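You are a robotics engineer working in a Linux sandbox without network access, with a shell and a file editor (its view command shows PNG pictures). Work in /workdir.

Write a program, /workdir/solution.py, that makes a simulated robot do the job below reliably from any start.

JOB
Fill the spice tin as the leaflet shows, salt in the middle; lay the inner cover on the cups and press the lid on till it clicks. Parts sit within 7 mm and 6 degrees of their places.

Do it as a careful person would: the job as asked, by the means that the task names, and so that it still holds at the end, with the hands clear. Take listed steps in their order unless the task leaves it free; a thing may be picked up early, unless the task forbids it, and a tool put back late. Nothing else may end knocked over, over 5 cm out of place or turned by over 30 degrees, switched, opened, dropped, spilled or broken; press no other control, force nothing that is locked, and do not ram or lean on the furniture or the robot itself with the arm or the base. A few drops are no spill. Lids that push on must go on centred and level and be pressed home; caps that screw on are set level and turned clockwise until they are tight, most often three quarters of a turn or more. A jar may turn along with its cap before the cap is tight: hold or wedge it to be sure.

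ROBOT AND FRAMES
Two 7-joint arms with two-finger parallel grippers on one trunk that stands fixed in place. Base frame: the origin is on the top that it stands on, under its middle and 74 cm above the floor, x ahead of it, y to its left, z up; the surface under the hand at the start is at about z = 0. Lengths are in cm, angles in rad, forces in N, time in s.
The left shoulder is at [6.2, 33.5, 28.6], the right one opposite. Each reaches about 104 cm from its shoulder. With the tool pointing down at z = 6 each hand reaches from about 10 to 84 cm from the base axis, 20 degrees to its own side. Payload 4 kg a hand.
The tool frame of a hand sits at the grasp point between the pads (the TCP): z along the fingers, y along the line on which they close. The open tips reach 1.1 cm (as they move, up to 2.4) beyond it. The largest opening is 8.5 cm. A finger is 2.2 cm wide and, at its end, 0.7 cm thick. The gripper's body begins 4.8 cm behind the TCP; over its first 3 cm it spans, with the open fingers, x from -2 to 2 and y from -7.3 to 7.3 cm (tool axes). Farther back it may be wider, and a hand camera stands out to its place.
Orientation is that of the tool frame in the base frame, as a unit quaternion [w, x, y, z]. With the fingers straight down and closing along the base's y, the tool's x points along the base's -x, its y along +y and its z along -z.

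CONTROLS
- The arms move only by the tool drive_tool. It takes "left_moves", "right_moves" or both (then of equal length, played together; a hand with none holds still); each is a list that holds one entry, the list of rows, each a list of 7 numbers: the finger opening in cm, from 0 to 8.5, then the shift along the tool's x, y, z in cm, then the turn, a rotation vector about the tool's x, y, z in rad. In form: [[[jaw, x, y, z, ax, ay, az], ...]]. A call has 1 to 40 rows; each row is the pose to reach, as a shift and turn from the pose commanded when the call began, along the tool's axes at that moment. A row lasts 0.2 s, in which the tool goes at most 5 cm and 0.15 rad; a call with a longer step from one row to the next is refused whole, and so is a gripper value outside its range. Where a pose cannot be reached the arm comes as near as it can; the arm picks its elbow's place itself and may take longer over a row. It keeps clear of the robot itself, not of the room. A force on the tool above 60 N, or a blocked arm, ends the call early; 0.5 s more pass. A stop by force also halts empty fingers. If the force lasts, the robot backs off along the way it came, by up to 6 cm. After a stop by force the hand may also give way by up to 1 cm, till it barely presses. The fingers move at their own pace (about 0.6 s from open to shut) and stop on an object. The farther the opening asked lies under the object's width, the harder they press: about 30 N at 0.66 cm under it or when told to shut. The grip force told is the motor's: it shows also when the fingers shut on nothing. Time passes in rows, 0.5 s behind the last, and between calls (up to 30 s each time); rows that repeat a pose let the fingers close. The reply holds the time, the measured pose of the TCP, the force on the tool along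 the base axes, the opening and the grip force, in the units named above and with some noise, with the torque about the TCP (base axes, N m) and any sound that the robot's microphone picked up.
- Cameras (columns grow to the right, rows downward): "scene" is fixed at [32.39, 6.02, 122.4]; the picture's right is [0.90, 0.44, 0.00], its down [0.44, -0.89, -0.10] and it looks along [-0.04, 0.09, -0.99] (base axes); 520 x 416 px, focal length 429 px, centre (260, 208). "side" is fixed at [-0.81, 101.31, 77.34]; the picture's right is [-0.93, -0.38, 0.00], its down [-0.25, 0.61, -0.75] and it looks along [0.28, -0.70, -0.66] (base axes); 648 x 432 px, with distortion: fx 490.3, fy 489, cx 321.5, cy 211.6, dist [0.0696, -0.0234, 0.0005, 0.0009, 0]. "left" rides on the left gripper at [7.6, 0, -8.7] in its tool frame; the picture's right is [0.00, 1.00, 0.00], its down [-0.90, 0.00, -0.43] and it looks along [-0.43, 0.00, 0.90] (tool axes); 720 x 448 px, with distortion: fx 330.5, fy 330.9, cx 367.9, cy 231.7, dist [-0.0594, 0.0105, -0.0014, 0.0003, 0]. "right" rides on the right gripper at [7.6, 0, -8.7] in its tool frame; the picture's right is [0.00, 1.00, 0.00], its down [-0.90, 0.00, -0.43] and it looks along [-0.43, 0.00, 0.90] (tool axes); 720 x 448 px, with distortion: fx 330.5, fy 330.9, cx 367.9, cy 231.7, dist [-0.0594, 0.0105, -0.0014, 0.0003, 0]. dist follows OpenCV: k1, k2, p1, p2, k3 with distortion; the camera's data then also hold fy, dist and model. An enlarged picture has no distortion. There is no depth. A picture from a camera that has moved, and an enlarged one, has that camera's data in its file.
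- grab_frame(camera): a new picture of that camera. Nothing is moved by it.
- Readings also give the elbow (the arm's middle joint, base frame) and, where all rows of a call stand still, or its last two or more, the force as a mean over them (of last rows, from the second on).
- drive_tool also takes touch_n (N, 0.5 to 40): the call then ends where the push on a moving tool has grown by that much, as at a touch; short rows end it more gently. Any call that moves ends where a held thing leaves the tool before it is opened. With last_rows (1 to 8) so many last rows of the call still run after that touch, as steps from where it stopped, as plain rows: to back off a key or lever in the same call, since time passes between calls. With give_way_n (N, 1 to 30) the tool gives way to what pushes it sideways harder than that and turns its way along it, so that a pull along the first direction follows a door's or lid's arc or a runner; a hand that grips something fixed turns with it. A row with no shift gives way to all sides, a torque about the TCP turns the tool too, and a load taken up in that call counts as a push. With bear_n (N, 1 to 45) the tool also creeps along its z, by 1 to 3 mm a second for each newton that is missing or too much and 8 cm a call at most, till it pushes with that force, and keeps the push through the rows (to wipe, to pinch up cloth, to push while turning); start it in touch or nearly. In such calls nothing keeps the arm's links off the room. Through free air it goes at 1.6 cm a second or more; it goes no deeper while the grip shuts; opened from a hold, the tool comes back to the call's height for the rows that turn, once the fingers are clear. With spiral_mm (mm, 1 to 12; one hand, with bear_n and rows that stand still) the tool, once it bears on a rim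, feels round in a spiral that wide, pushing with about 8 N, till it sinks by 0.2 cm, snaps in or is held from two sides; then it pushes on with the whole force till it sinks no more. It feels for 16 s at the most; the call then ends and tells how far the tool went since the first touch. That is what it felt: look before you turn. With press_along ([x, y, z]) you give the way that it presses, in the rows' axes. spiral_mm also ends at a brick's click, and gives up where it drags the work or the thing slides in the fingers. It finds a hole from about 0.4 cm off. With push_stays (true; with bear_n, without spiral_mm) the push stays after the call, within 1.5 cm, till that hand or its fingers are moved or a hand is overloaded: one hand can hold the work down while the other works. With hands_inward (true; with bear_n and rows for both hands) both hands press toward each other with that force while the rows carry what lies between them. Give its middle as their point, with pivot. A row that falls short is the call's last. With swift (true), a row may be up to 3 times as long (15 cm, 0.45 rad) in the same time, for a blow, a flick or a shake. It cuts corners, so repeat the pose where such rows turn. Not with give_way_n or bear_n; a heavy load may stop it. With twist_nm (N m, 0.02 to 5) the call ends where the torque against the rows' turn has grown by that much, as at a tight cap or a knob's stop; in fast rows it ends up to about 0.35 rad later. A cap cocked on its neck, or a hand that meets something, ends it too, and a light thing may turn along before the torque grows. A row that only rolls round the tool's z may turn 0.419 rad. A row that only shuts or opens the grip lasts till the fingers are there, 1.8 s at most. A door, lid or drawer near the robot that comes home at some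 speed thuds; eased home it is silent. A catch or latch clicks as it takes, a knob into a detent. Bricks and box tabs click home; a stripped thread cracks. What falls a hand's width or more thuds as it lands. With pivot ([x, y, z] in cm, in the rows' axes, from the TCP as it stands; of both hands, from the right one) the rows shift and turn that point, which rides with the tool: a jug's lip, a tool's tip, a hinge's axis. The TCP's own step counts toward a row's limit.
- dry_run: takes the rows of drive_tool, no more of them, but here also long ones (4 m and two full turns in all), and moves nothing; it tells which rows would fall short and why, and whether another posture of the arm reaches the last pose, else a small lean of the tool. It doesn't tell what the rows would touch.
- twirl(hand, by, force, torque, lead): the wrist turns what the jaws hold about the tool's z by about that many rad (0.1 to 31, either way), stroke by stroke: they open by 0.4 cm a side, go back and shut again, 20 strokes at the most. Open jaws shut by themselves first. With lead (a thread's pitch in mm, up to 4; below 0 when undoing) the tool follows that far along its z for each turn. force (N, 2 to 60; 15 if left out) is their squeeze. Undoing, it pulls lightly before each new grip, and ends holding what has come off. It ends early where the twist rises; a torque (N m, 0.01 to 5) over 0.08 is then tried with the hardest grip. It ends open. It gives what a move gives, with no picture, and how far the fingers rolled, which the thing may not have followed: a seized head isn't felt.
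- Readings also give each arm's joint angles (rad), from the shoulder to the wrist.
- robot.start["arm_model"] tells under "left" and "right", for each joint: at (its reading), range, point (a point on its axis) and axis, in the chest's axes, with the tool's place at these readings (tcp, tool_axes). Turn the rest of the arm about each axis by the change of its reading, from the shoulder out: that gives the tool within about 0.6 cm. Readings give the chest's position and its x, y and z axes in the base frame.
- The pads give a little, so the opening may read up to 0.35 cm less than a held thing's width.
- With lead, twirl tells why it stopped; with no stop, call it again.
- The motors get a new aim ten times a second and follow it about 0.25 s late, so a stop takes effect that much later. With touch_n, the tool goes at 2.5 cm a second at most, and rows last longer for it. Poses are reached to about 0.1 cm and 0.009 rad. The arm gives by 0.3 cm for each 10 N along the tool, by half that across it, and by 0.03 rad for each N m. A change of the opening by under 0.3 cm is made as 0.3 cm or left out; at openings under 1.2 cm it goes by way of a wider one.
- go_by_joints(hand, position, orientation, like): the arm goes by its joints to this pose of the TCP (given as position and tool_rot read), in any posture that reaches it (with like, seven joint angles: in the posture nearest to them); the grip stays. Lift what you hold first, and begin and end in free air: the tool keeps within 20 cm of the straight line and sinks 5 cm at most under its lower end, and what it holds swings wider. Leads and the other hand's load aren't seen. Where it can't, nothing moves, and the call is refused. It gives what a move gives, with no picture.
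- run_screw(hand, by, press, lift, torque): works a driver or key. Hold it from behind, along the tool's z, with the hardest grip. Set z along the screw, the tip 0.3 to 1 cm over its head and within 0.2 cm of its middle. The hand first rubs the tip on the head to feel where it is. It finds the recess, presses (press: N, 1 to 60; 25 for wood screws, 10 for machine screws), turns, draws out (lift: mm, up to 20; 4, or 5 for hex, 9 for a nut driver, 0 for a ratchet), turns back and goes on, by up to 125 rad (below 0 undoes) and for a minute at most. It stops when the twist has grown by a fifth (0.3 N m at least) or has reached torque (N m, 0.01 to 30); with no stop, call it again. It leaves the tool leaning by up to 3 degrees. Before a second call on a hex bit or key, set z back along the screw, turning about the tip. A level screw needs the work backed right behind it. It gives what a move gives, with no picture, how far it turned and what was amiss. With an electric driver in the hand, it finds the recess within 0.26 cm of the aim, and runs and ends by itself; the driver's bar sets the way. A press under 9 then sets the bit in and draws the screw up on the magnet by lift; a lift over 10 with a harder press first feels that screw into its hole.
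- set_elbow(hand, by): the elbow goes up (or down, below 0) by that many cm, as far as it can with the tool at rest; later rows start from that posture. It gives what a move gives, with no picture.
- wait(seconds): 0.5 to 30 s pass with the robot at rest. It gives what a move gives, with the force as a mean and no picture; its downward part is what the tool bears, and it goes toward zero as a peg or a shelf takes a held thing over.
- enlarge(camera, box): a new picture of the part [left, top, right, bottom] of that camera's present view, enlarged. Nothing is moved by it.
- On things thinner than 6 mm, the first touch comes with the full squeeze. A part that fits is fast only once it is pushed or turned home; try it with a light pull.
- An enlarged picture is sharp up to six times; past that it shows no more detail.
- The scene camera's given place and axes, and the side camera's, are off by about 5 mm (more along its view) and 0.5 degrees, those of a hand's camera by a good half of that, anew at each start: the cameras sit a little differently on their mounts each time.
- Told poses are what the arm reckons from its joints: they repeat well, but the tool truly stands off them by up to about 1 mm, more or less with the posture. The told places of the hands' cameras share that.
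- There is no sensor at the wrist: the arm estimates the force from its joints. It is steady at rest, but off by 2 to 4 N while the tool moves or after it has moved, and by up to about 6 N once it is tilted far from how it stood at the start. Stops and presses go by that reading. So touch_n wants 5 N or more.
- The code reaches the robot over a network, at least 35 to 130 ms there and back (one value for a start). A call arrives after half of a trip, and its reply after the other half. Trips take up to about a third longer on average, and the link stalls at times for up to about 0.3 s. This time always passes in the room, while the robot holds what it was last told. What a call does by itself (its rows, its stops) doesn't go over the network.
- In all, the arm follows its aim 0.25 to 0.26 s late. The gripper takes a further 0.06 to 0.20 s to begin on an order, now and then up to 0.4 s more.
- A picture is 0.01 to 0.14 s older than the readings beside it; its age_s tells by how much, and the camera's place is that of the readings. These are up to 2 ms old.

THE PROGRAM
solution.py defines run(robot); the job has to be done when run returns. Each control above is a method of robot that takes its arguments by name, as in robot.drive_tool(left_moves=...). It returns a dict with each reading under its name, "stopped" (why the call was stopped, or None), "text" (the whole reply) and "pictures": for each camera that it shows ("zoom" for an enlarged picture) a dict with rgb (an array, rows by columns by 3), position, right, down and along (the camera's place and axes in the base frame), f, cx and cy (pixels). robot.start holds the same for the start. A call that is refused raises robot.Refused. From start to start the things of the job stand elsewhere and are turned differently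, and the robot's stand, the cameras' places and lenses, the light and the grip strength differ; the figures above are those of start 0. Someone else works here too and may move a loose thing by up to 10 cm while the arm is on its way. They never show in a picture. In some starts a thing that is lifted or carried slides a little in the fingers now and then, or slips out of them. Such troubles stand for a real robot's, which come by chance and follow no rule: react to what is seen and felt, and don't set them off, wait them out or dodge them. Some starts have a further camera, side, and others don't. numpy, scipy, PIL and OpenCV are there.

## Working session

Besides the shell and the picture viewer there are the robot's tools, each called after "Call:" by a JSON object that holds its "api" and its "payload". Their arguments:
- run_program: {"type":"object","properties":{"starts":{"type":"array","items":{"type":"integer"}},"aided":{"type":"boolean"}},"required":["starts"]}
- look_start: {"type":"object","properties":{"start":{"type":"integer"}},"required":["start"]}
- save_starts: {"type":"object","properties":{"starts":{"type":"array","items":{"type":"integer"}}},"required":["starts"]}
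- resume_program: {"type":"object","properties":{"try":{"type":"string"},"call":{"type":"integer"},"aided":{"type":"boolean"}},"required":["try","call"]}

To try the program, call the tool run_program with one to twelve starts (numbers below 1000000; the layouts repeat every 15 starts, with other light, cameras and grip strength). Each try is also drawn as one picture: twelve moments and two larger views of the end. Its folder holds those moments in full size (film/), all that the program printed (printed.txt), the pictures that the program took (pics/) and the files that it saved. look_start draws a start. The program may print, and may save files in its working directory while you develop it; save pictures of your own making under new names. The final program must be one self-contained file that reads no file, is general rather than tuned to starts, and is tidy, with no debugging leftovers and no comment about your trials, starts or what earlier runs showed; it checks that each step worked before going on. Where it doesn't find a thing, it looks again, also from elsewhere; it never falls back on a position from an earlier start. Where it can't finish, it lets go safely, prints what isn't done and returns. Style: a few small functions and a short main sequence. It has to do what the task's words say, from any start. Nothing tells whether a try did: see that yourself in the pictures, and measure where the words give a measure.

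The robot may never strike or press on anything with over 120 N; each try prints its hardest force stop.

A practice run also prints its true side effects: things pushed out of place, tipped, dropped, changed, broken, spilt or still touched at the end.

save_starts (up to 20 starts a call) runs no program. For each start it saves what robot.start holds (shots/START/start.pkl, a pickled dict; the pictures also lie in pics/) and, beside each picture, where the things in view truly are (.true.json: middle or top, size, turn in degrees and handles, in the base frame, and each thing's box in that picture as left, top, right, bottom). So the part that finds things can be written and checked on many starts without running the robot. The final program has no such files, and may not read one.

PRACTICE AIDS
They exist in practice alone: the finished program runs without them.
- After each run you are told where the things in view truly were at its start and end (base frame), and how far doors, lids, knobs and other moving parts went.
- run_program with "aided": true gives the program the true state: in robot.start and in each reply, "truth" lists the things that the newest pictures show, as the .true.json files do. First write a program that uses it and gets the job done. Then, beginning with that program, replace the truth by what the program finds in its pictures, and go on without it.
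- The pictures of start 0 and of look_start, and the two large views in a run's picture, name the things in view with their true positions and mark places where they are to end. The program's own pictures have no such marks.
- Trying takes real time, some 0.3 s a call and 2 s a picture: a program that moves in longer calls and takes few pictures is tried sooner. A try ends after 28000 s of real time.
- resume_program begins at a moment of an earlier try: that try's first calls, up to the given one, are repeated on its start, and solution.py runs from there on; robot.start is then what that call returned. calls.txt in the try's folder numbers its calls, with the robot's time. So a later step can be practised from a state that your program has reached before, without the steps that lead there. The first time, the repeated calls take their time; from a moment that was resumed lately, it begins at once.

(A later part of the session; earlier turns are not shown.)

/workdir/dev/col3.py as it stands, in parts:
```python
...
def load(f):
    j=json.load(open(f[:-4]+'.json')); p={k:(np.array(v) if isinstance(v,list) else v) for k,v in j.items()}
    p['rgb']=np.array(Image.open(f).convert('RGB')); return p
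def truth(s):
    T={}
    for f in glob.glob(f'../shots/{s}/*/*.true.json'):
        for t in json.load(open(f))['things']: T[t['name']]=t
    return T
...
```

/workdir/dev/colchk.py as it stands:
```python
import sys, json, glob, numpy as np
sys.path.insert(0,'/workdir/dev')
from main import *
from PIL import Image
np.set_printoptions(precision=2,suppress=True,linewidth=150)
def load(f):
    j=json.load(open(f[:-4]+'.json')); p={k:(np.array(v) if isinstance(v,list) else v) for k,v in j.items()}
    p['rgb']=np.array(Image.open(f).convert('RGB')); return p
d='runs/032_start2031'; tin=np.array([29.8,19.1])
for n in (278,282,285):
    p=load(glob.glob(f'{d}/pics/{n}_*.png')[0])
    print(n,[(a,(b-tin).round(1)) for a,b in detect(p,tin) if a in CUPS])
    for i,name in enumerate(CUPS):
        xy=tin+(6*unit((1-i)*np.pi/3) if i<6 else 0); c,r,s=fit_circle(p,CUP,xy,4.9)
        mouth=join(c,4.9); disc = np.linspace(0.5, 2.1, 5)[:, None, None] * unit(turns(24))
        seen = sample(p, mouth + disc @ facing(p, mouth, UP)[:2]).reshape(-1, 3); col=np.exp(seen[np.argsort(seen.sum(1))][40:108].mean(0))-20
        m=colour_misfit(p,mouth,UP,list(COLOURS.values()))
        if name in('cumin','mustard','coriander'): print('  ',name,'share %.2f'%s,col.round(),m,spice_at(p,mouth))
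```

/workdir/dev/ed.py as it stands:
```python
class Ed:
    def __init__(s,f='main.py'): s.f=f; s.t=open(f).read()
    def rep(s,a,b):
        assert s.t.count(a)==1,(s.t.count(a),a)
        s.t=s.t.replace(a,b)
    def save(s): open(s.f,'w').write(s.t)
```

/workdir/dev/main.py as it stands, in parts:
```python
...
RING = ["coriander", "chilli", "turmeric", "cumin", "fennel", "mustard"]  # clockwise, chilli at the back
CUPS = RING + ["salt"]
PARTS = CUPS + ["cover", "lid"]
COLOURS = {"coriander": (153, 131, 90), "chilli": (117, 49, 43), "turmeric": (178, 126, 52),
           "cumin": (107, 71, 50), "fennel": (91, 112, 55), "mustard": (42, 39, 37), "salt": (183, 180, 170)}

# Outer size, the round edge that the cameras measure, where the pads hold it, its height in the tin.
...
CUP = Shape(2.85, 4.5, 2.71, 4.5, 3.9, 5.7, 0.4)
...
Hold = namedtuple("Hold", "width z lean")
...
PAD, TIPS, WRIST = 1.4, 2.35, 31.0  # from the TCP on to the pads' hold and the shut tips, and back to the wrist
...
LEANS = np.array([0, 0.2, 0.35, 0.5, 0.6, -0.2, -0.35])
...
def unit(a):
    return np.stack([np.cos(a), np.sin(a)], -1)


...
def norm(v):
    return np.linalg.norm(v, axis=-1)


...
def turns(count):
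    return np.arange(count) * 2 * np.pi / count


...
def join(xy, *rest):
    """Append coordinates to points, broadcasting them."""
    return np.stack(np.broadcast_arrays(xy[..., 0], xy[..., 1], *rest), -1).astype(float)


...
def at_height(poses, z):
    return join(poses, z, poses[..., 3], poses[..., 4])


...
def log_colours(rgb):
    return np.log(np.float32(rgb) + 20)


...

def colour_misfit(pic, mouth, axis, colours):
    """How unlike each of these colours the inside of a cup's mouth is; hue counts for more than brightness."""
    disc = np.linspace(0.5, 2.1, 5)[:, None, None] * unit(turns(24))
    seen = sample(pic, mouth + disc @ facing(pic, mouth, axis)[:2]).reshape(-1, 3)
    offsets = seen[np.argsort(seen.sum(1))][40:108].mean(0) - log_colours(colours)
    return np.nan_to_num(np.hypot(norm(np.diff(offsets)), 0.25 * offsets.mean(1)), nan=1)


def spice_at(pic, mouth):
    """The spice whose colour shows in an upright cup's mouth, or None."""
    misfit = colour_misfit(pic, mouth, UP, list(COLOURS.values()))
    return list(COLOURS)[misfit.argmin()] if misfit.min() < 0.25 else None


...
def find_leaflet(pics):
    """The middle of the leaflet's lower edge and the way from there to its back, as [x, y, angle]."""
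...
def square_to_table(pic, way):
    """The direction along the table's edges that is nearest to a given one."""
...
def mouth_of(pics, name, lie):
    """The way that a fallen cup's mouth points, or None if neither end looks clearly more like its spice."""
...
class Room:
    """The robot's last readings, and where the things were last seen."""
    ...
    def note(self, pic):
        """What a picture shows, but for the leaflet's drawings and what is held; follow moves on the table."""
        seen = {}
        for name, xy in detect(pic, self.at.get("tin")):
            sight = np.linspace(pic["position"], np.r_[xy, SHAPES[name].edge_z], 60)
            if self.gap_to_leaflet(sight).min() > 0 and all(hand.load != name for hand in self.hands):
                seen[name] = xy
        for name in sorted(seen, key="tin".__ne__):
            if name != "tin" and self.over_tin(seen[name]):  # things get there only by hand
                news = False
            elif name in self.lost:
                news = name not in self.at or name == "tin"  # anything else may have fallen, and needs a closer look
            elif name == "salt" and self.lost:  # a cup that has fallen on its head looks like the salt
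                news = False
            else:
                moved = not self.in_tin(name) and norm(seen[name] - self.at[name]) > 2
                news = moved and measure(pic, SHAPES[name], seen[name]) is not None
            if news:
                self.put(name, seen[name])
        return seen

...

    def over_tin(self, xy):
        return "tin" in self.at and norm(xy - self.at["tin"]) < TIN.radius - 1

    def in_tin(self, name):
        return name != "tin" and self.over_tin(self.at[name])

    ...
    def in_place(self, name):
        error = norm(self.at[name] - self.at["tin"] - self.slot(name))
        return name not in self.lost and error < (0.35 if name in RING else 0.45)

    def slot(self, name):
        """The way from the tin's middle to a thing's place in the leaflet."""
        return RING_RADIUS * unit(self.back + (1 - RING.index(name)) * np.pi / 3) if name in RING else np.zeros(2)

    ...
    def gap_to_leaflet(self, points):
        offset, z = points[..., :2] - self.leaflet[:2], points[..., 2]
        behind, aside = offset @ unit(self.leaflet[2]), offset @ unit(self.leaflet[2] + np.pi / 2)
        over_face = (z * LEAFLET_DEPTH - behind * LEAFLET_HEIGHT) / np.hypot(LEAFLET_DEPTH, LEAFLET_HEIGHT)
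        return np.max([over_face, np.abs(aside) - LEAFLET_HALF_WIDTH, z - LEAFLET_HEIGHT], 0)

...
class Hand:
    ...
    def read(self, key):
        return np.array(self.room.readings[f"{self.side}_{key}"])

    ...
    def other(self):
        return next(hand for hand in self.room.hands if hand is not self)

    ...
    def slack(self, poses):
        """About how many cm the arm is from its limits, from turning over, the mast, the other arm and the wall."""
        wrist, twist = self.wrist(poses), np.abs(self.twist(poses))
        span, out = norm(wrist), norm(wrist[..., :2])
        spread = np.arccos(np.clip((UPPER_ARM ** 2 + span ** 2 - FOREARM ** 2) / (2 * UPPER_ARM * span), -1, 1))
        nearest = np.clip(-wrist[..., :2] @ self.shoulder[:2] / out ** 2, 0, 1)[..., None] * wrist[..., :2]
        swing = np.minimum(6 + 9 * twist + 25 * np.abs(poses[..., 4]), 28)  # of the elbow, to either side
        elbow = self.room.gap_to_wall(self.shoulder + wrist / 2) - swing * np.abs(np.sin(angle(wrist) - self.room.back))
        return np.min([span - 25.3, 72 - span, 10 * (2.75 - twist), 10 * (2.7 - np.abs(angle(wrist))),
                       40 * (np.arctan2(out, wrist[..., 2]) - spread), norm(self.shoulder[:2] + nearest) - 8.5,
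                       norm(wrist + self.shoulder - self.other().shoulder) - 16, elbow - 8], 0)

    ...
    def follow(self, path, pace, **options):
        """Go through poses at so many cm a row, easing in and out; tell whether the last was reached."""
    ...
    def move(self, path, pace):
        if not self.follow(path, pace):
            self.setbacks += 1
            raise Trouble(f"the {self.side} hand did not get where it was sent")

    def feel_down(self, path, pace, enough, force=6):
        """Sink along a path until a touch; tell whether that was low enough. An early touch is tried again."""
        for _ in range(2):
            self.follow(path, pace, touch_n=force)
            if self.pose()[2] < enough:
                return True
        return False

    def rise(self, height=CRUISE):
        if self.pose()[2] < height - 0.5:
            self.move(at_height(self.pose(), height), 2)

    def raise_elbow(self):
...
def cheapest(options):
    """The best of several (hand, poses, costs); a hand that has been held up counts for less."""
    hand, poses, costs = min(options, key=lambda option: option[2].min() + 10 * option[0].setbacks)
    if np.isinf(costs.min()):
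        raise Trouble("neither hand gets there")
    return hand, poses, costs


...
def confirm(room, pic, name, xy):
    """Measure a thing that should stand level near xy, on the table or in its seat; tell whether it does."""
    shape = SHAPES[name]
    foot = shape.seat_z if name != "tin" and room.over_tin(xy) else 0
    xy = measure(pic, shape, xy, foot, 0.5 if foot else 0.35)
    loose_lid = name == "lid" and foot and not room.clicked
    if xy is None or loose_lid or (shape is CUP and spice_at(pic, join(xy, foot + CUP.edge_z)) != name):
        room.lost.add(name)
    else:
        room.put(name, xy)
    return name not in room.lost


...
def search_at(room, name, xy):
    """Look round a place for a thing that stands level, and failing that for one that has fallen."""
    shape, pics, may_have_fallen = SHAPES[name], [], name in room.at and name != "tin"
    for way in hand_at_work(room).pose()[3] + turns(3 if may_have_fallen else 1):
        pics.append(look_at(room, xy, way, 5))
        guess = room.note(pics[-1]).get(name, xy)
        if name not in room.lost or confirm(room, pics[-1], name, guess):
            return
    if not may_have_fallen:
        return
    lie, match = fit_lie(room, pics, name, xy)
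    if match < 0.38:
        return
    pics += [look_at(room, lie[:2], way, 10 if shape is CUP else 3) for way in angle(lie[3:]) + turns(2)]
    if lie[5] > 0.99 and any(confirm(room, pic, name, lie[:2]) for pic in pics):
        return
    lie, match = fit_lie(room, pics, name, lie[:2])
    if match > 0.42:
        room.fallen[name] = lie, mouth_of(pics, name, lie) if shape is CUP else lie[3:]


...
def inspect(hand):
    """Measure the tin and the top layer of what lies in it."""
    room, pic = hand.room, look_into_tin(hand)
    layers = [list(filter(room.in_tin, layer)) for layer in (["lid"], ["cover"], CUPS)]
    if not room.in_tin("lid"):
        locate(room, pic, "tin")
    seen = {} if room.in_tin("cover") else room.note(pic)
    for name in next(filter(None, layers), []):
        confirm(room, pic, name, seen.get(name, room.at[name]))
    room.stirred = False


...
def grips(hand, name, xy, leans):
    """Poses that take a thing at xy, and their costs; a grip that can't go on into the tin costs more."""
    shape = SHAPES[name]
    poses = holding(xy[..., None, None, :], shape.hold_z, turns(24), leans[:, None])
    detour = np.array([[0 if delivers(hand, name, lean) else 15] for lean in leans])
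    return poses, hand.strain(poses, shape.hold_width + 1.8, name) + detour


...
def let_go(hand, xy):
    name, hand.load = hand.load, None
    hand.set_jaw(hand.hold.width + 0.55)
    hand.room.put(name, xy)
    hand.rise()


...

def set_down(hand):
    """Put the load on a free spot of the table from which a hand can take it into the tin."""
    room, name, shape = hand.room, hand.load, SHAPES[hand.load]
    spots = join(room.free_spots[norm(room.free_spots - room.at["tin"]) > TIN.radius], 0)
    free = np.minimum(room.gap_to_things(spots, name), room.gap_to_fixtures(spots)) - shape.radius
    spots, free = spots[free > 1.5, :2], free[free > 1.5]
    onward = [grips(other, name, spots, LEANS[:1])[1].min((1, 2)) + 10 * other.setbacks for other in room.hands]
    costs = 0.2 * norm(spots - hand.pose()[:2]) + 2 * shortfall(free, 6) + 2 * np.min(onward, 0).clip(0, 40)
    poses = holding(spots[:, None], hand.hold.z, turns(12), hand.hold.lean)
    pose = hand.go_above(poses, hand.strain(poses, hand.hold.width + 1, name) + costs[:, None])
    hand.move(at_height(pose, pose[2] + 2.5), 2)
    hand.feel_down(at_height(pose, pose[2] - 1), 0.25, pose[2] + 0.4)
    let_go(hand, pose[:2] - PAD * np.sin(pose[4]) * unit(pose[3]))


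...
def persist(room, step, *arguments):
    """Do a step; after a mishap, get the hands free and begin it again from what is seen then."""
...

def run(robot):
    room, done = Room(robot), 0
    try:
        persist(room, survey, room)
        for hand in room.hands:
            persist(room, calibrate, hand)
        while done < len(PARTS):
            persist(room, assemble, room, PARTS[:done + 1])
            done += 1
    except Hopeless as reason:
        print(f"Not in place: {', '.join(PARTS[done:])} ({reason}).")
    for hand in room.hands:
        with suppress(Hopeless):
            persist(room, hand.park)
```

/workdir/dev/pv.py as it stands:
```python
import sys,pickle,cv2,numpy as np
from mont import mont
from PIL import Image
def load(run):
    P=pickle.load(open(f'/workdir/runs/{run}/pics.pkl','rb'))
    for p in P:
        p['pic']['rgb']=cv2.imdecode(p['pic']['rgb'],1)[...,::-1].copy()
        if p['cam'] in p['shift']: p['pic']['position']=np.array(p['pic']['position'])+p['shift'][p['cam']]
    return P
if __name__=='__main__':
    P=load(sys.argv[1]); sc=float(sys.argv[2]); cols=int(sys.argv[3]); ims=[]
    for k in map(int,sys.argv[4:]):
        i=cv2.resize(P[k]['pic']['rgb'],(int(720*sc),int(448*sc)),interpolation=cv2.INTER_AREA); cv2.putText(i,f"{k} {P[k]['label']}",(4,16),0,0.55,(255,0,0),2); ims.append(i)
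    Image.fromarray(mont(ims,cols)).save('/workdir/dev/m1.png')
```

View /workdir/dev/m1.png

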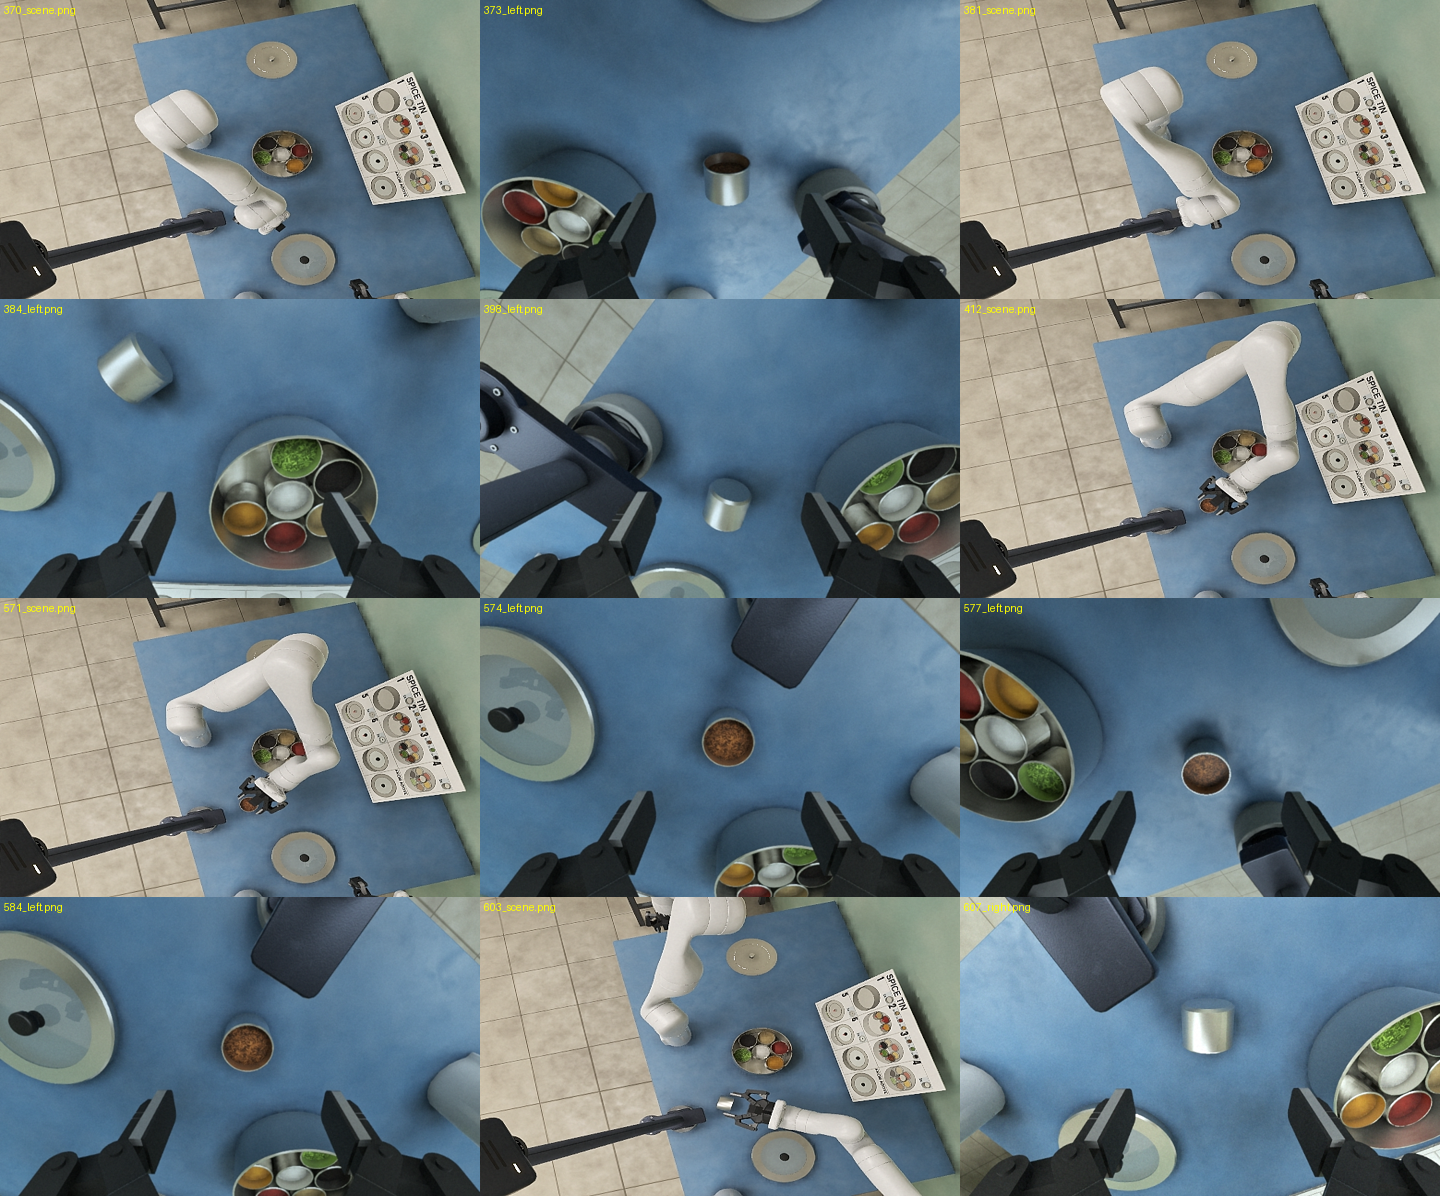

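```bash
cd /workdir/dev; python3 - <<'E'
from ed import Ed
e=Ed()
e.rep('''COLOURS = {"coriander": (153, 131, 90), "chilli": (117, 49, 43), "turmeric": (178, 126, 52),
           "cumin": (107, 71, 50), "fennel": (91, 112, 55), "mustard": (42, 39, 37), "salt": (183, 180, 170)}
''','''TABLE_COLOUR = (86, 114, 140)  # in the same light as the spices' colours
COLOURS = {"coriander": (139, 120, 83), "chilli": (115, 48, 42), "turmeric": (160, 114, 47),
           "cumin": (97, 67, 47), "fennel": (86, 107, 53), "mustard": (39, 37, 35), "salt": (166, 166, 155)}
''')
e.rep('''def colour_misfit(pic, mouth, axis, colours):
''','''def colour_cast(pic):
    """How far light and camera shift the log colours of a picture, judged by the blue table."""
    pixels = log_colours(np.vstack([pic["rgb"][::4, ::4].reshape(-1, 3), TABLE_COLOUR]))
    return np.median(pixels[pixels[:, 2] - pixels[:, 0] > 0.25], axis=0) - log_colours(TABLE_COLOUR)


def colour_misfit(pic, mouth, axis, colours):
''')
e.rep('''[40:108].mean(0) - log_colours(colours)''','''[40:108].mean(0) - colour_cast(pic) - log_colours(colours)''')
e.rep('''            if self.gap_to_leaflet(sight).min() > 0 and all(hand.load != name for hand in self.hands):
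                seen[name] = xy
''','''            held = any(hand.load == name for hand in self.hands)
            if self.gap_to_leaflet(sight).min() > 0 and not held and not self.is_other_cup(name, xy):
                seen[name] = xy
''')
e.rep('''    def over_tin(self, xy):
''','''    def is_other_cup(self, name, xy):
        """Whether what looks like this cup stands where another one is known to."""
        others = set(CUPS) - self.lost - {name}
        return name in CUPS and any(norm(xy - self.at[other]) < CUP.radius for other in others)

    def over_tin(self, xy):
''')
e.rep('''        error = norm(self.at[name] - self.at["tin"] - self.slot(name))
        return name not in self.lost and error < (0.35 if name in RING else 0.45)
''','''        there = name not in self.lost and self.in_tin(name)
        return there and norm(self.at[name] - self.at["tin"] - self.slot(name)) < (0.35 if name in RING else 0.45)
''')
e.rep('''norm(wrist + self.shoulder - self.other().shoulder) - 16, elbow - 8], 0)''','''norm((wrist + self.shoulder - self.other().shoulder)[..., :2]) - 16, elbow - 8], 0)''')
e.rep('''        if self.pose()[2] < height - 0.5:
            self.move(at_height(self.pose(), height), 2)
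''','''        """Lift the hand straight up and, if the arm can go no farther that way, on a slant toward more room."""
        if self.pose()[2] < height - 0.5 and not self.follow(at_height(self.pose(), height), 2):
            slants = join(self.pose()[:2] + 3 * unit(turns(12)), height, *self.pose()[3:])
            self.move(slants[self.slack(slants).argmax()], 1)
''')
e.rep('''    loose_lid = name == "lid" and foot and not room.clicked
    if xy is None or loose_lid or (shape is CUP and spice_at(pic, join(xy, foot + CUP.edge_z)) != name):
        room.lost.add(name)
''','''    loose_lid = name == "lid" and foot and not room.clicked
    if xy is None or loose_lid or room.is_other_cup(name, xy):
        room.lost.add(name)
    elif shape is CUP and spice_at(pic, join(xy, foot + CUP.edge_z)) != name:
        room.lost.add(name)
''')
e.rep('''        guess = room.note(pics[-1]).get(name, xy)
        if name not in room.lost or confirm(room, pics[-1], name, guess):
            return
''','''        for thing, guess in room.note(pics[-1]).items():
            if thing in room.lost:
                confirm(room, pics[-1], thing, guess)
        if name not in room.lost or confirm(room, pics[-1], name, xy):
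            return
''')
e.rep('''        confirm(room, pic, name, seen.get(name, room.at[name]))
''','''        if not confirm(room, pic, name, room.at[name]) and name in seen:
            confirm(room, pic, name, seen[name])
''')
e.rep('''def set_down(hand):
''','''def lower_load(hand):
    """Sink until the load touches, and let go of it."""
    pose = hand.pose()
    on_table = hand.hold.z + PAD * np.cos(pose[4])
    hand.feel_down(at_height(pose, on_table - 1), 0.25, on_table + 0.4)
    let_go(hand, pose[:2] - PAD * np.sin(pose[4]) * unit(pose[3]))


def set_down(hand):
''')
e.rep('''    hand.feel_down(at_height(pose, pose[2] - 1), 0.25, pose[2] + 0.4)
    let_go(hand, pose[:2] - PAD * np.sin(pose[4]) * unit(pose[3]))
''','''    lower_load(hand)
''')
i=e.t.index('def run(robot):')
e.t=e.t[:i]+'''def retire(hand):
    """Park the hand; a load that it can't take anywhere is put down on the spot."""
    with suppress(Hopeless):
        persist(hand.room, hand.park)
    if hand.load:
        with suppress(Trouble):
            lower_load(hand)


def run(robot):
    room = Room(robot)
    try:
        persist(room, survey, room)
        for hand in room.hands:
            persist(room, calibrate, hand)
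        for count in range(len(PARTS)):
            persist(room, assemble, room, PARTS[:count + 1])
    except Hopeless as reason:
        print(f"Not finished: {reason}. Not in place: {', '.join(itertools.filterfalse(room.in_place, PARTS))}.")
    for hand in room.hands:
        retire(hand)
'''
e.save()
E
awk 'length>120' main.py; cat > ev6.py <<'E'
"""Offline: first naming on all saved starts, and that every thing has a grip."""
import os,json,glob,pickle,numpy as np,types
from main import *
from col3 import truth,N
N={**N,"spice tin":"tin","inner cover":"cover","window lid":"lid"}
wrong=miss=tot=0
for s in sorted(map(int,os.listdir('../shots'))):
    st=pickle.load(open(f'../shots/{s}/start.pkl','rb')); T={N[n]:np.array(t['centre'][:2]) for n,t in truth(s).items() if n in N}
    if s<15 or s>=3000:
        room=Room(types.SimpleNamespace(start=st))
        for n,xy in room.at.items():
            tot+=1
            if n in T and norm(xy-T[n])>3: wrong+=1; print('WRONG',s,n,xy,T[n])
        miss+=len(room.lost)
    if s<15:
        room.at.update(T); out=[]
        for n in PARTS:
            if n not in room.at: continue
            h,p,c=cheapest([(h,*grips(h,n,room.at[n],LEANS)) for h in room.hands]); lean=p.reshape(-1,5)[c.argmin()][4]
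            if lean or c.min()>12: out.append(f'{n}:{h.side[0]} lean {lean} cost {c.min():.0f}')
        print(s,'; '.join(out))
print('named',tot,'wrong',wrong,'unseen',miss)
E
time python3 ev6.py; python3 -c "
import re;s=open('colchk.py').read();open('colchk.py','w').write(s.replace(\"d='runs\",\"d='../runs\"))"; python3 colchk.py | grep -v coriander\ share
```

```text
0 fennel:r lean -0.2 cost 22; mustard:l lean 0.0 cost 16; salt:l lean 0.35 cost 22
1 fennel:r lean 0.2 cost 21; mustard:l lean 0.0 cost 16; salt:l lean 0.5 cost 22
2 fennel:l lean 0.35 cost 21; mustard:l lean 0.0 cost 16; salt:l lean 0.35 cost 22
3 fennel:r lean 0.2 cost 22; salt:l lean 0.35 cost 20
4 fennel:l lean 0.2 cost 18; salt:l lean 0.5 cost 22
5 turmeric:l lean 0.35 cost 22; salt:r lean 0.2 cost 22; lid:r lean 0.35 cost 5
6 fennel:r lean -0.2 cost 20; mustard:l lean 0.0 cost 17; salt:l lean 0.35 cost 21
7 fennel:r lean 0.2 cost 20; mustard:l lean 0.2 cost 18; salt:l lean 0.5 cost 22
8 fennel:r lean 0.2 cost 21; salt:l lean 0.2 cost 19
9 fennel:r lean 0.2 cost 20; salt:l lean 0.5 cost 22
10 fennel:r lean 0.2 cost 21; salt:l lean 0.35 cost 20
11 fennel:r lean 0.2 cost 21; salt:l lean 0.6 cost 23
12 fennel:r lean 0.2 cost 20; salt:l lean 0.2 cost 18
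13 fennel:r lean -0.2 cost 21; mustard:l lean 0.0 cost 16; salt:l lean 0.35 cost 22
14 fennel:r lean 0.2 cost 20; mustard:l lean 0.2 cost 18; salt:l lean 0.5 cost 22
named 502 wrong 0 unseen 48
278 [('fennel', array([-6.2,  0.4])), ('cumin', array([-3.5, -5.1])), ('coriander', array([2.5, 5.4])), ('chilli', array([5.5, 0.1])), ('turmeric', array([ 2.5, -5.1]))]
   cumin share 1.00 [88. 71. 60.] [0.21 0.47 0.56 0.14 0.58 0.25 0.29] cumin
   mustard share 1.00 [41. 43. 44.] [0.37 0.68 0.76 0.39 0.59 0.05 0.27] mustard
282 [('salt', array([-0.3,  0.2])), ('fennel', array([-6.3,  0.2])), ('coriander', array([2.7, 5.2])), ('cumin', array([-3.5, -5. ])), ('turmeric', array([ 2.5, -5. ])), ('chilli', array([5.7, 0.2]))]
   cumin share 1.00 [100.  81.  68.] [0.21 0.46 0.55 0.13 0.58 0.26 0.29] cumin
   mustard share 0.62 [39. 45. 45.] [0.4  0.73 0.78 0.43 0.58 0.08 0.29] mustard
285 [('coriander', array([3.1, 4.8])), ('fennel', array([-5.6, -0.2])), ('cumin', array([-2.9, -5.4])), ('turmeric', array([ 3.1, -5.7])), ('chilli', array([ 6.1, -0.4]))]
   cumin share 0.99 [78. 54. 37.] [0.26 0.39 0.43 0.07 0.6  0.4  0.47] cumin
   mustard share 1.00 [37. 39. 39.] [0.37 0.66 0.74 0.37 0.59 0.02 0.29] mustard
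real	5m3.410s
user	4m38.254s
sys	0m25.871s
```

```bash
cd /workdir/dev; cat > ev7.py <<'E'
import pickle,numpy as np,main,main_v5
C=pickle.load(open('ends.pkl','rb')); same=0
for c in C:
    a,b=[m.mouth_of(c['pics'],c['name'],c['lie']) for m in (main_v5,main)]
    f=lambda t: 0 if t is None else int(np.sign(t@c['lie'][3:]))
    if f(a)==f(b): same+=1
    else: print(c['run'],c['name'],c['lie'].round(1),'old',f(a),'new',f(b))
print(len(C),'cases, same',same)
E
python3 ev7.py; cat drop.py; cat plan_all.py; cat main.py wrap.py > ../solution.py
```

```text
44 cases, same 44


# ---------------------------------------------------------------- development only: let go near the tin to make test cases
import os as _os
_rng, _dropped = np.random.default_rng(), set()
_drive = Hand.drive
def _in(name):
    f = _sys._getframe()
    while f:
        if f.f_code.co_name == name: return True
        f = f.f_back
def _dropping_drive(self, rows, **options):
    name = self.load
    if name and name not in _dropped and _in("travel") and _in("set_into_tin"):
        if "plan" not in _L: _L["plan"] = _PLAN()
        d = norm((self.read("position") + self.rotation().apply(np.array(rows)[:, 1:4]))[:, :2] - self.room.at["tin"])
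        limit = _rng.uniform(4, 12.5) if name in CUPS else _rng.uniform(1, 18)
        k = np.flatnonzero(d < max(limit, d[-1] + 0.05 if d[-1] < 7 else 0))
        if len(k) and name in _L["plan"]:
            _dropped.add(name); k = k[0]
            rows = [[r[0] + 2.2 * (i >= k)] + r[1:] for i, r in enumerate(rows[:k + 3])]
            self.room.call("drive_tool", **{f"{self.side}_moves": [rows]})
            self.room.call("wait", seconds=1.5)
            self.room.call("grab_frame", camera=self.side); self.room.call("grab_frame", camera="scene")
            _L["events"].append(f"DROP {name} at {d[k]:.0f}"); _L["dropped"] = name
            rows = [[self.jaw, 0, 0, 0, 0, 0, 0]] * 3
    return _drive(self, rows, **options)
Hand.drive = _dropping_drive
def _PLAN():
    return PARTS
```

Call:
{"api": "run_program", "payload": {"starts": [1013,2031], "aided": true}}

```text
start 1013: the program ran to its end; ended at 453 s after 273 calls; force stops 0; side effects: none; picture: runs/036_start1013/film.png
truly, at the start (base frame, cm): spice tin middle [31.2, 19.4, 3.7], turned -91.0 degrees; salt cup middle [21.8, 46.0, 2.3], turned -54.0 degrees; turmeric cup middle [12.3, 15.5, 2.3], turned -102.0 degrees; chilli cup middle [38.7, 39.0, 2.3], turned -86.0 degrees; coriander cup middle [32.6, 3.7, 2.3], turned -87.0 degrees; mustard seed cup middle [34.0, 46.8, 2.3], turned -95.0 degrees; fennel cup middle [18.6, 34.0, 2.3], turned -87.0 degrees; cumin cup middle [17.1, -2.3, 2.3], turned -127.0 degrees; inner cover middle [41.0, 60.8, 1.0], turned -85.0 degrees; window lid middle [41.7, -15.8, 1.9], turned -86.0 degrees; leaflet middle [54.1, 22.9, 13.3], turned -92.0 degrees
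truly, at the end (base frame, cm): spice tin middle [31.4, 19.3, 3.7], turned -90.0 degrees; salt cup middle [31.4, 19.2, 2.7], turned -132.0 degrees; turmeric cup middle [34.1, 14.0, 2.7], turned -57.0 degrees; chilli cup middle [37.4, 19.3, 2.7], turned -51.0 degrees; coriander cup middle [34.6, 24.2, 2.7], turned 20.0 degrees; mustard seed cup middle [28.7, 24.6, 2.7], turned 176.0 degrees; fennel cup middle [25.4, 19.5, 2.7], turned -57.0 degrees; cumin cup middle [28.2, 14.3, 2.7], turned -129.0 degrees; inner cover middle [31.5, 19.2, 5.9], turned -146.0 degrees; window lid middle [31.4, 19.3, 8.1], turned -56.0 degrees
events: ['reseat chilli 0.10'] dry 0 elbow 1

start 2031: the program ran to its end; ended at 505 s after 300 calls; force stops 0; side effects: none; picture: runs/036_start2031/film.png
truly, at the start (base frame, cm): spice tin middle [29.8, 19.1, 3.7], turned -92.0 degrees; salt cup middle [16.5, 44.6, 2.3], turned -85.0 degrees; turmeric cup middle [11.7, 12.7, 2.3], turned -86.0 degrees; chilli cup middle [34.9, 36.0, 2.3], turned -96.0 degrees; coriander cup middle [20.7, 3.9, 2.3], turned -98.0 degrees; mustard seed cup middle [29.0, 44.5, 2.3], turned -86.0 degrees; fennel cup middle [21.6, 35.7, 2.3], turned -57.0 degrees; cumin cup middle [11.0, 0.8, 2.3], turned -66.0 degrees; inner cover middle [38.4, 60.9, 1.0], turned -120.0 degrees; window lid middle [26.0, -21.1, 1.9], turned -63.0 degrees; leaflet middle [62.3, 14.1, 13.3], turned -91.0 degrees
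truly, at the end (base frame, cm): spice tin middle [29.7, 19.1, 3.7], turned -92.0 degrees; salt cup middle [29.8, 19.1, 2.7], turned -159.0 degrees; turmeric cup middle [32.5, 13.8, 2.7], turned -42.0 degrees; chilli cup middle [35.7, 19.0, 2.7], turned -97.0 degrees; coriander cup middle [32.9, 24.2, 2.7], turned -99.0 degrees; mustard seed cup middle [26.8, 24.4, 2.7], turned -131.0 degrees; fennel cup middle [23.9, 19.3, 2.7], turned -164.0 degrees; inner cover middle [29.7, 19.1, 5.9], turned 165.0 degrees; window lid middle [29.7, 19.1, 8.1], turned -33.0 degrees
events: ['reseat cumin 0.10', '450s the left hand finds no way'] dry 0 elbow 1
```

```bash
cd /workdir; for r in 036_start1013 036_start2031; do echo == $r; grep "PLACED\|SLIDE\|CAL\|TROUBLE\|ELBOW" runs/$r/log.txt | cut -c1-120; done; grep -B5 -A4 "TROUBLE" runs/036_start2031/log.txt | cut -c1-200; python3 - <<'E'
import sys,pickle,numpy as np
sys.path.insert(0,'/workdir/dev')
from main import *
for s in (1013,):
    import glob,json
    from col3 import load
    P=[load(f'/workdir/runs/036_start{s}/pics/000_{c}.png') for c in ('scene','right','left')]
    lf=find_leaflet(P); print(np.degrees(square_to_table(P[0],lf[2])))
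E
```

```text
== 036_start1013
  37.5 CAL right [-0.06 -0.01 -0.38]
  55.6 CAL left [ 0.24  0.13 -0.4 ]
  58.9 ELBOW
  92.1 PLACED coriander seen [ 0.14 -0.23] true [ 0.25 -0.27]
 122.0 PLACED chilli seen [-0.08 -0.31] true [ 0.   -0.34]
 159.2 SLIDE chilli [-0.06 -0.08]
 180.1 PLACED turmeric seen [-0.22 -0.1 ] true [-0.25 -0.08]
 209.6 PLACED cumin seen [-0.21  0.13] true [-0.25  0.17]
 277.1 PLACED fennel seen [-0.05  0.08] true [-0.    0.14]
 308.9 PLACED mustard seen [0.2  0.08] true [0.25 0.08]
 363.5 PLACED salt seen [-0.06 -0.07] true [ 0.  -0.1]
 403.2 PLACED cover seen [ 0.11 -0.13] true [ 0.1 -0.1]
 447.8 PLACED lid seen [0.12 0.13] true [0. 0.]
== 036_start2031
  37.2 CAL right [-0.08 -0.32  0.12]
  56.2 CAL left [ 0.39 -0.17 -0.3 ]
  95.1 PLACED coriander seen [ 0.09 -0.11] true [ 0.09 -0.09]
 131.2 PLACED chilli seen [-0.09 -0.19] true [-0.1  -0.19]
 169.7 PLACED turmeric seen [-0.25 -0.12] true [-0.29 -0.2 ]
 199.3 SLIDE cumin [-0.07  0.06]
 217.2 PLACED cumin seen [-0.03  0.03] true [-0.09  0.09]
 274.9 PLACED fennel seen [0.09 0.14] true [0.1  0.19]
 309.7 ELBOW
 347.8 PLACED mustard seen [0.05 0.05] true [0.09 0.  ]
 407.6 PLACED salt seen [0.07 0.01] true [0.1 0. ]
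 448.0 PLACED cover seen [-0.01 -0.04] true [0. 0.]
 450.5 TROUBLE pick_up the left hand finds no way
 500.7 PLACED lid seen [0.08 0.15] true [0. 0.]
 448.0 PLACED cover seen [-0.01 -0.04] true [0. 0.]
 450.5 #270 inspect left [29.69 19.08 16.99 -0.52  0.  ] w 8.48 gf 0.0 F [ 0.9  0.6 -2.1] q [ 0.3  0.1 -0.3  2.2  0.1  0.8 -0.1] el 2 
 450.5 #271 pic 71 left inspect
 450.5    FIT inspect tin [29.7  19.11] dr -0.01 q 0.88 moved 0.10 err [-0.    0.01]
 450.5    FIT inspect cover [29.7  19.08] dr -0.03 q 0.93 moved 0.01 err [-0.   -0.02]
 450.5 TROUBLE pick_up the left hand finds no way
 459.2 #273 park<inspect left [15.59 67.75 19.8   1.3   0.  ] w 4.6 gf 0.1 F [ 1.1  1.1 -2.8] q [-0.8  0.3  0.6  2.  -0.2  1.   0.2] el -5 
 463.9 #275 inspect right [29.7  19.15 17.03  1.04  0.  ] w 8.48 gf 0.0 F [-1.2 -1.5  2.1] q [ 1.2  0.7  0.   1.2 -0.   1.2 -0.1] el 0 
 463.9 #276 pic 72 right inspect
 463.9    FIT inspect tin [29.81 19.03] dr -0.01 q 0.84 moved 0.18 err [ 0.11 -0.07]
-0.5418311805231693
```

```bash
cd /workdir/dev; cat > probe1.py <<'E'

import pickle
class _Proxy:
    def __init__(s, robot): s.r = robot; s.start = pickle.load(open('/workdir/shots/8/start.pkl', 'rb'))
    def __getattr__(s, k): return getattr(s.r, k)
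def run(robot):
    room = Room(_Proxy(robot)); room.readings.update(robot.start); h = room.hands[0]
    h.load, h.hold, h.jaw = 'fennel', Hold(5.7, 3.9, 0), 4.7
    print(h.pose().round(2)); h.rise(); print('risen', h.pose().round(2)); lower_load(h); print('let go', h.pose().round(2), h.load, room.at['fennel'])
E
cat main.py probe1.py > ../solution.py
```

```text
(no output)
```

Call:
{"api": "resume_program", "payload": {"try": "032_start1013", "call": 121}}

```text
start 1013: the program ran to its end; ended at 231 s after 6 calls; force stops 0; side effects: none; picture: runs/037_start1013/film.png
truly, at the start (base frame, cm): spice tin middle [31.2, 19.4, 3.7], turned -91.0 degrees; salt cup middle [21.8, 46.0, 2.3], turned -54.0 degrees; turmeric cup middle [12.3, 15.5, 2.3], turned -102.0 degrees; chilli cup middle [38.7, 39.0, 2.3], turned -86.0 degrees; coriander cup middle [32.6, 3.7, 2.3], turned -87.0 degrees; mustard seed cup middle [34.0, 46.8, 2.3], turned -95.0 degrees; fennel cup middle [18.6, 34.0, 2.3], turned -87.0 degrees; cumin cup middle [17.1, -2.3, 2.3], turned -127.0 degrees; inner cover middle [41.0, 60.8, 1.0], turned -85.0 degrees; window lid middle [41.7, -15.8, 1.9], turned -86.0 degrees; leaflet middle [54.1, 22.9, 13.3], turned -92.0 degrees
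truly, at the end (base frame, cm): spice tin middle [31.4, 19.4, 3.7], turned -91.0 degrees; salt cup middle [21.8, 46.0, 2.3], turned -54.0 degrees; turmeric cup middle [34.2, 14.3, 2.7], turned -58.0 degrees; chilli cup middle [37.4, 19.1, 2.7], turned -57.0 degrees; coriander cup middle [34.5, 24.5, 2.7], turned 19.0 degrees; mustard seed cup middle [34.0, 46.8, 2.3], turned -95.0 degrees; fennel cup middle [21.6, 34.0, 2.3], turned -87.0 degrees; cumin cup middle [28.2, 14.3, 2.7], turned -130.0 degrees; inner cover middle [41.0, 60.8, 1.0], turned -85.0 degrees; window lid middle [41.7, -15.8, 1.9], turned -86.0 degrees; leaflet middle [54.1, 22.9, 13.3], turned -92.0 degrees
[18.55 33.99 11.07  0.27  0.  ]
risen [21.55 33.98 14.44  0.27  0.  ]
let go [21.54 33.95 14.54  0.27  0.  ] None [21.54660418 33.97907181]
```

```bash
cd /workdir/dev; cp main.py main_v6.py; cat main.py wrap.py > ../solution.py
```

```text
(no output)
```

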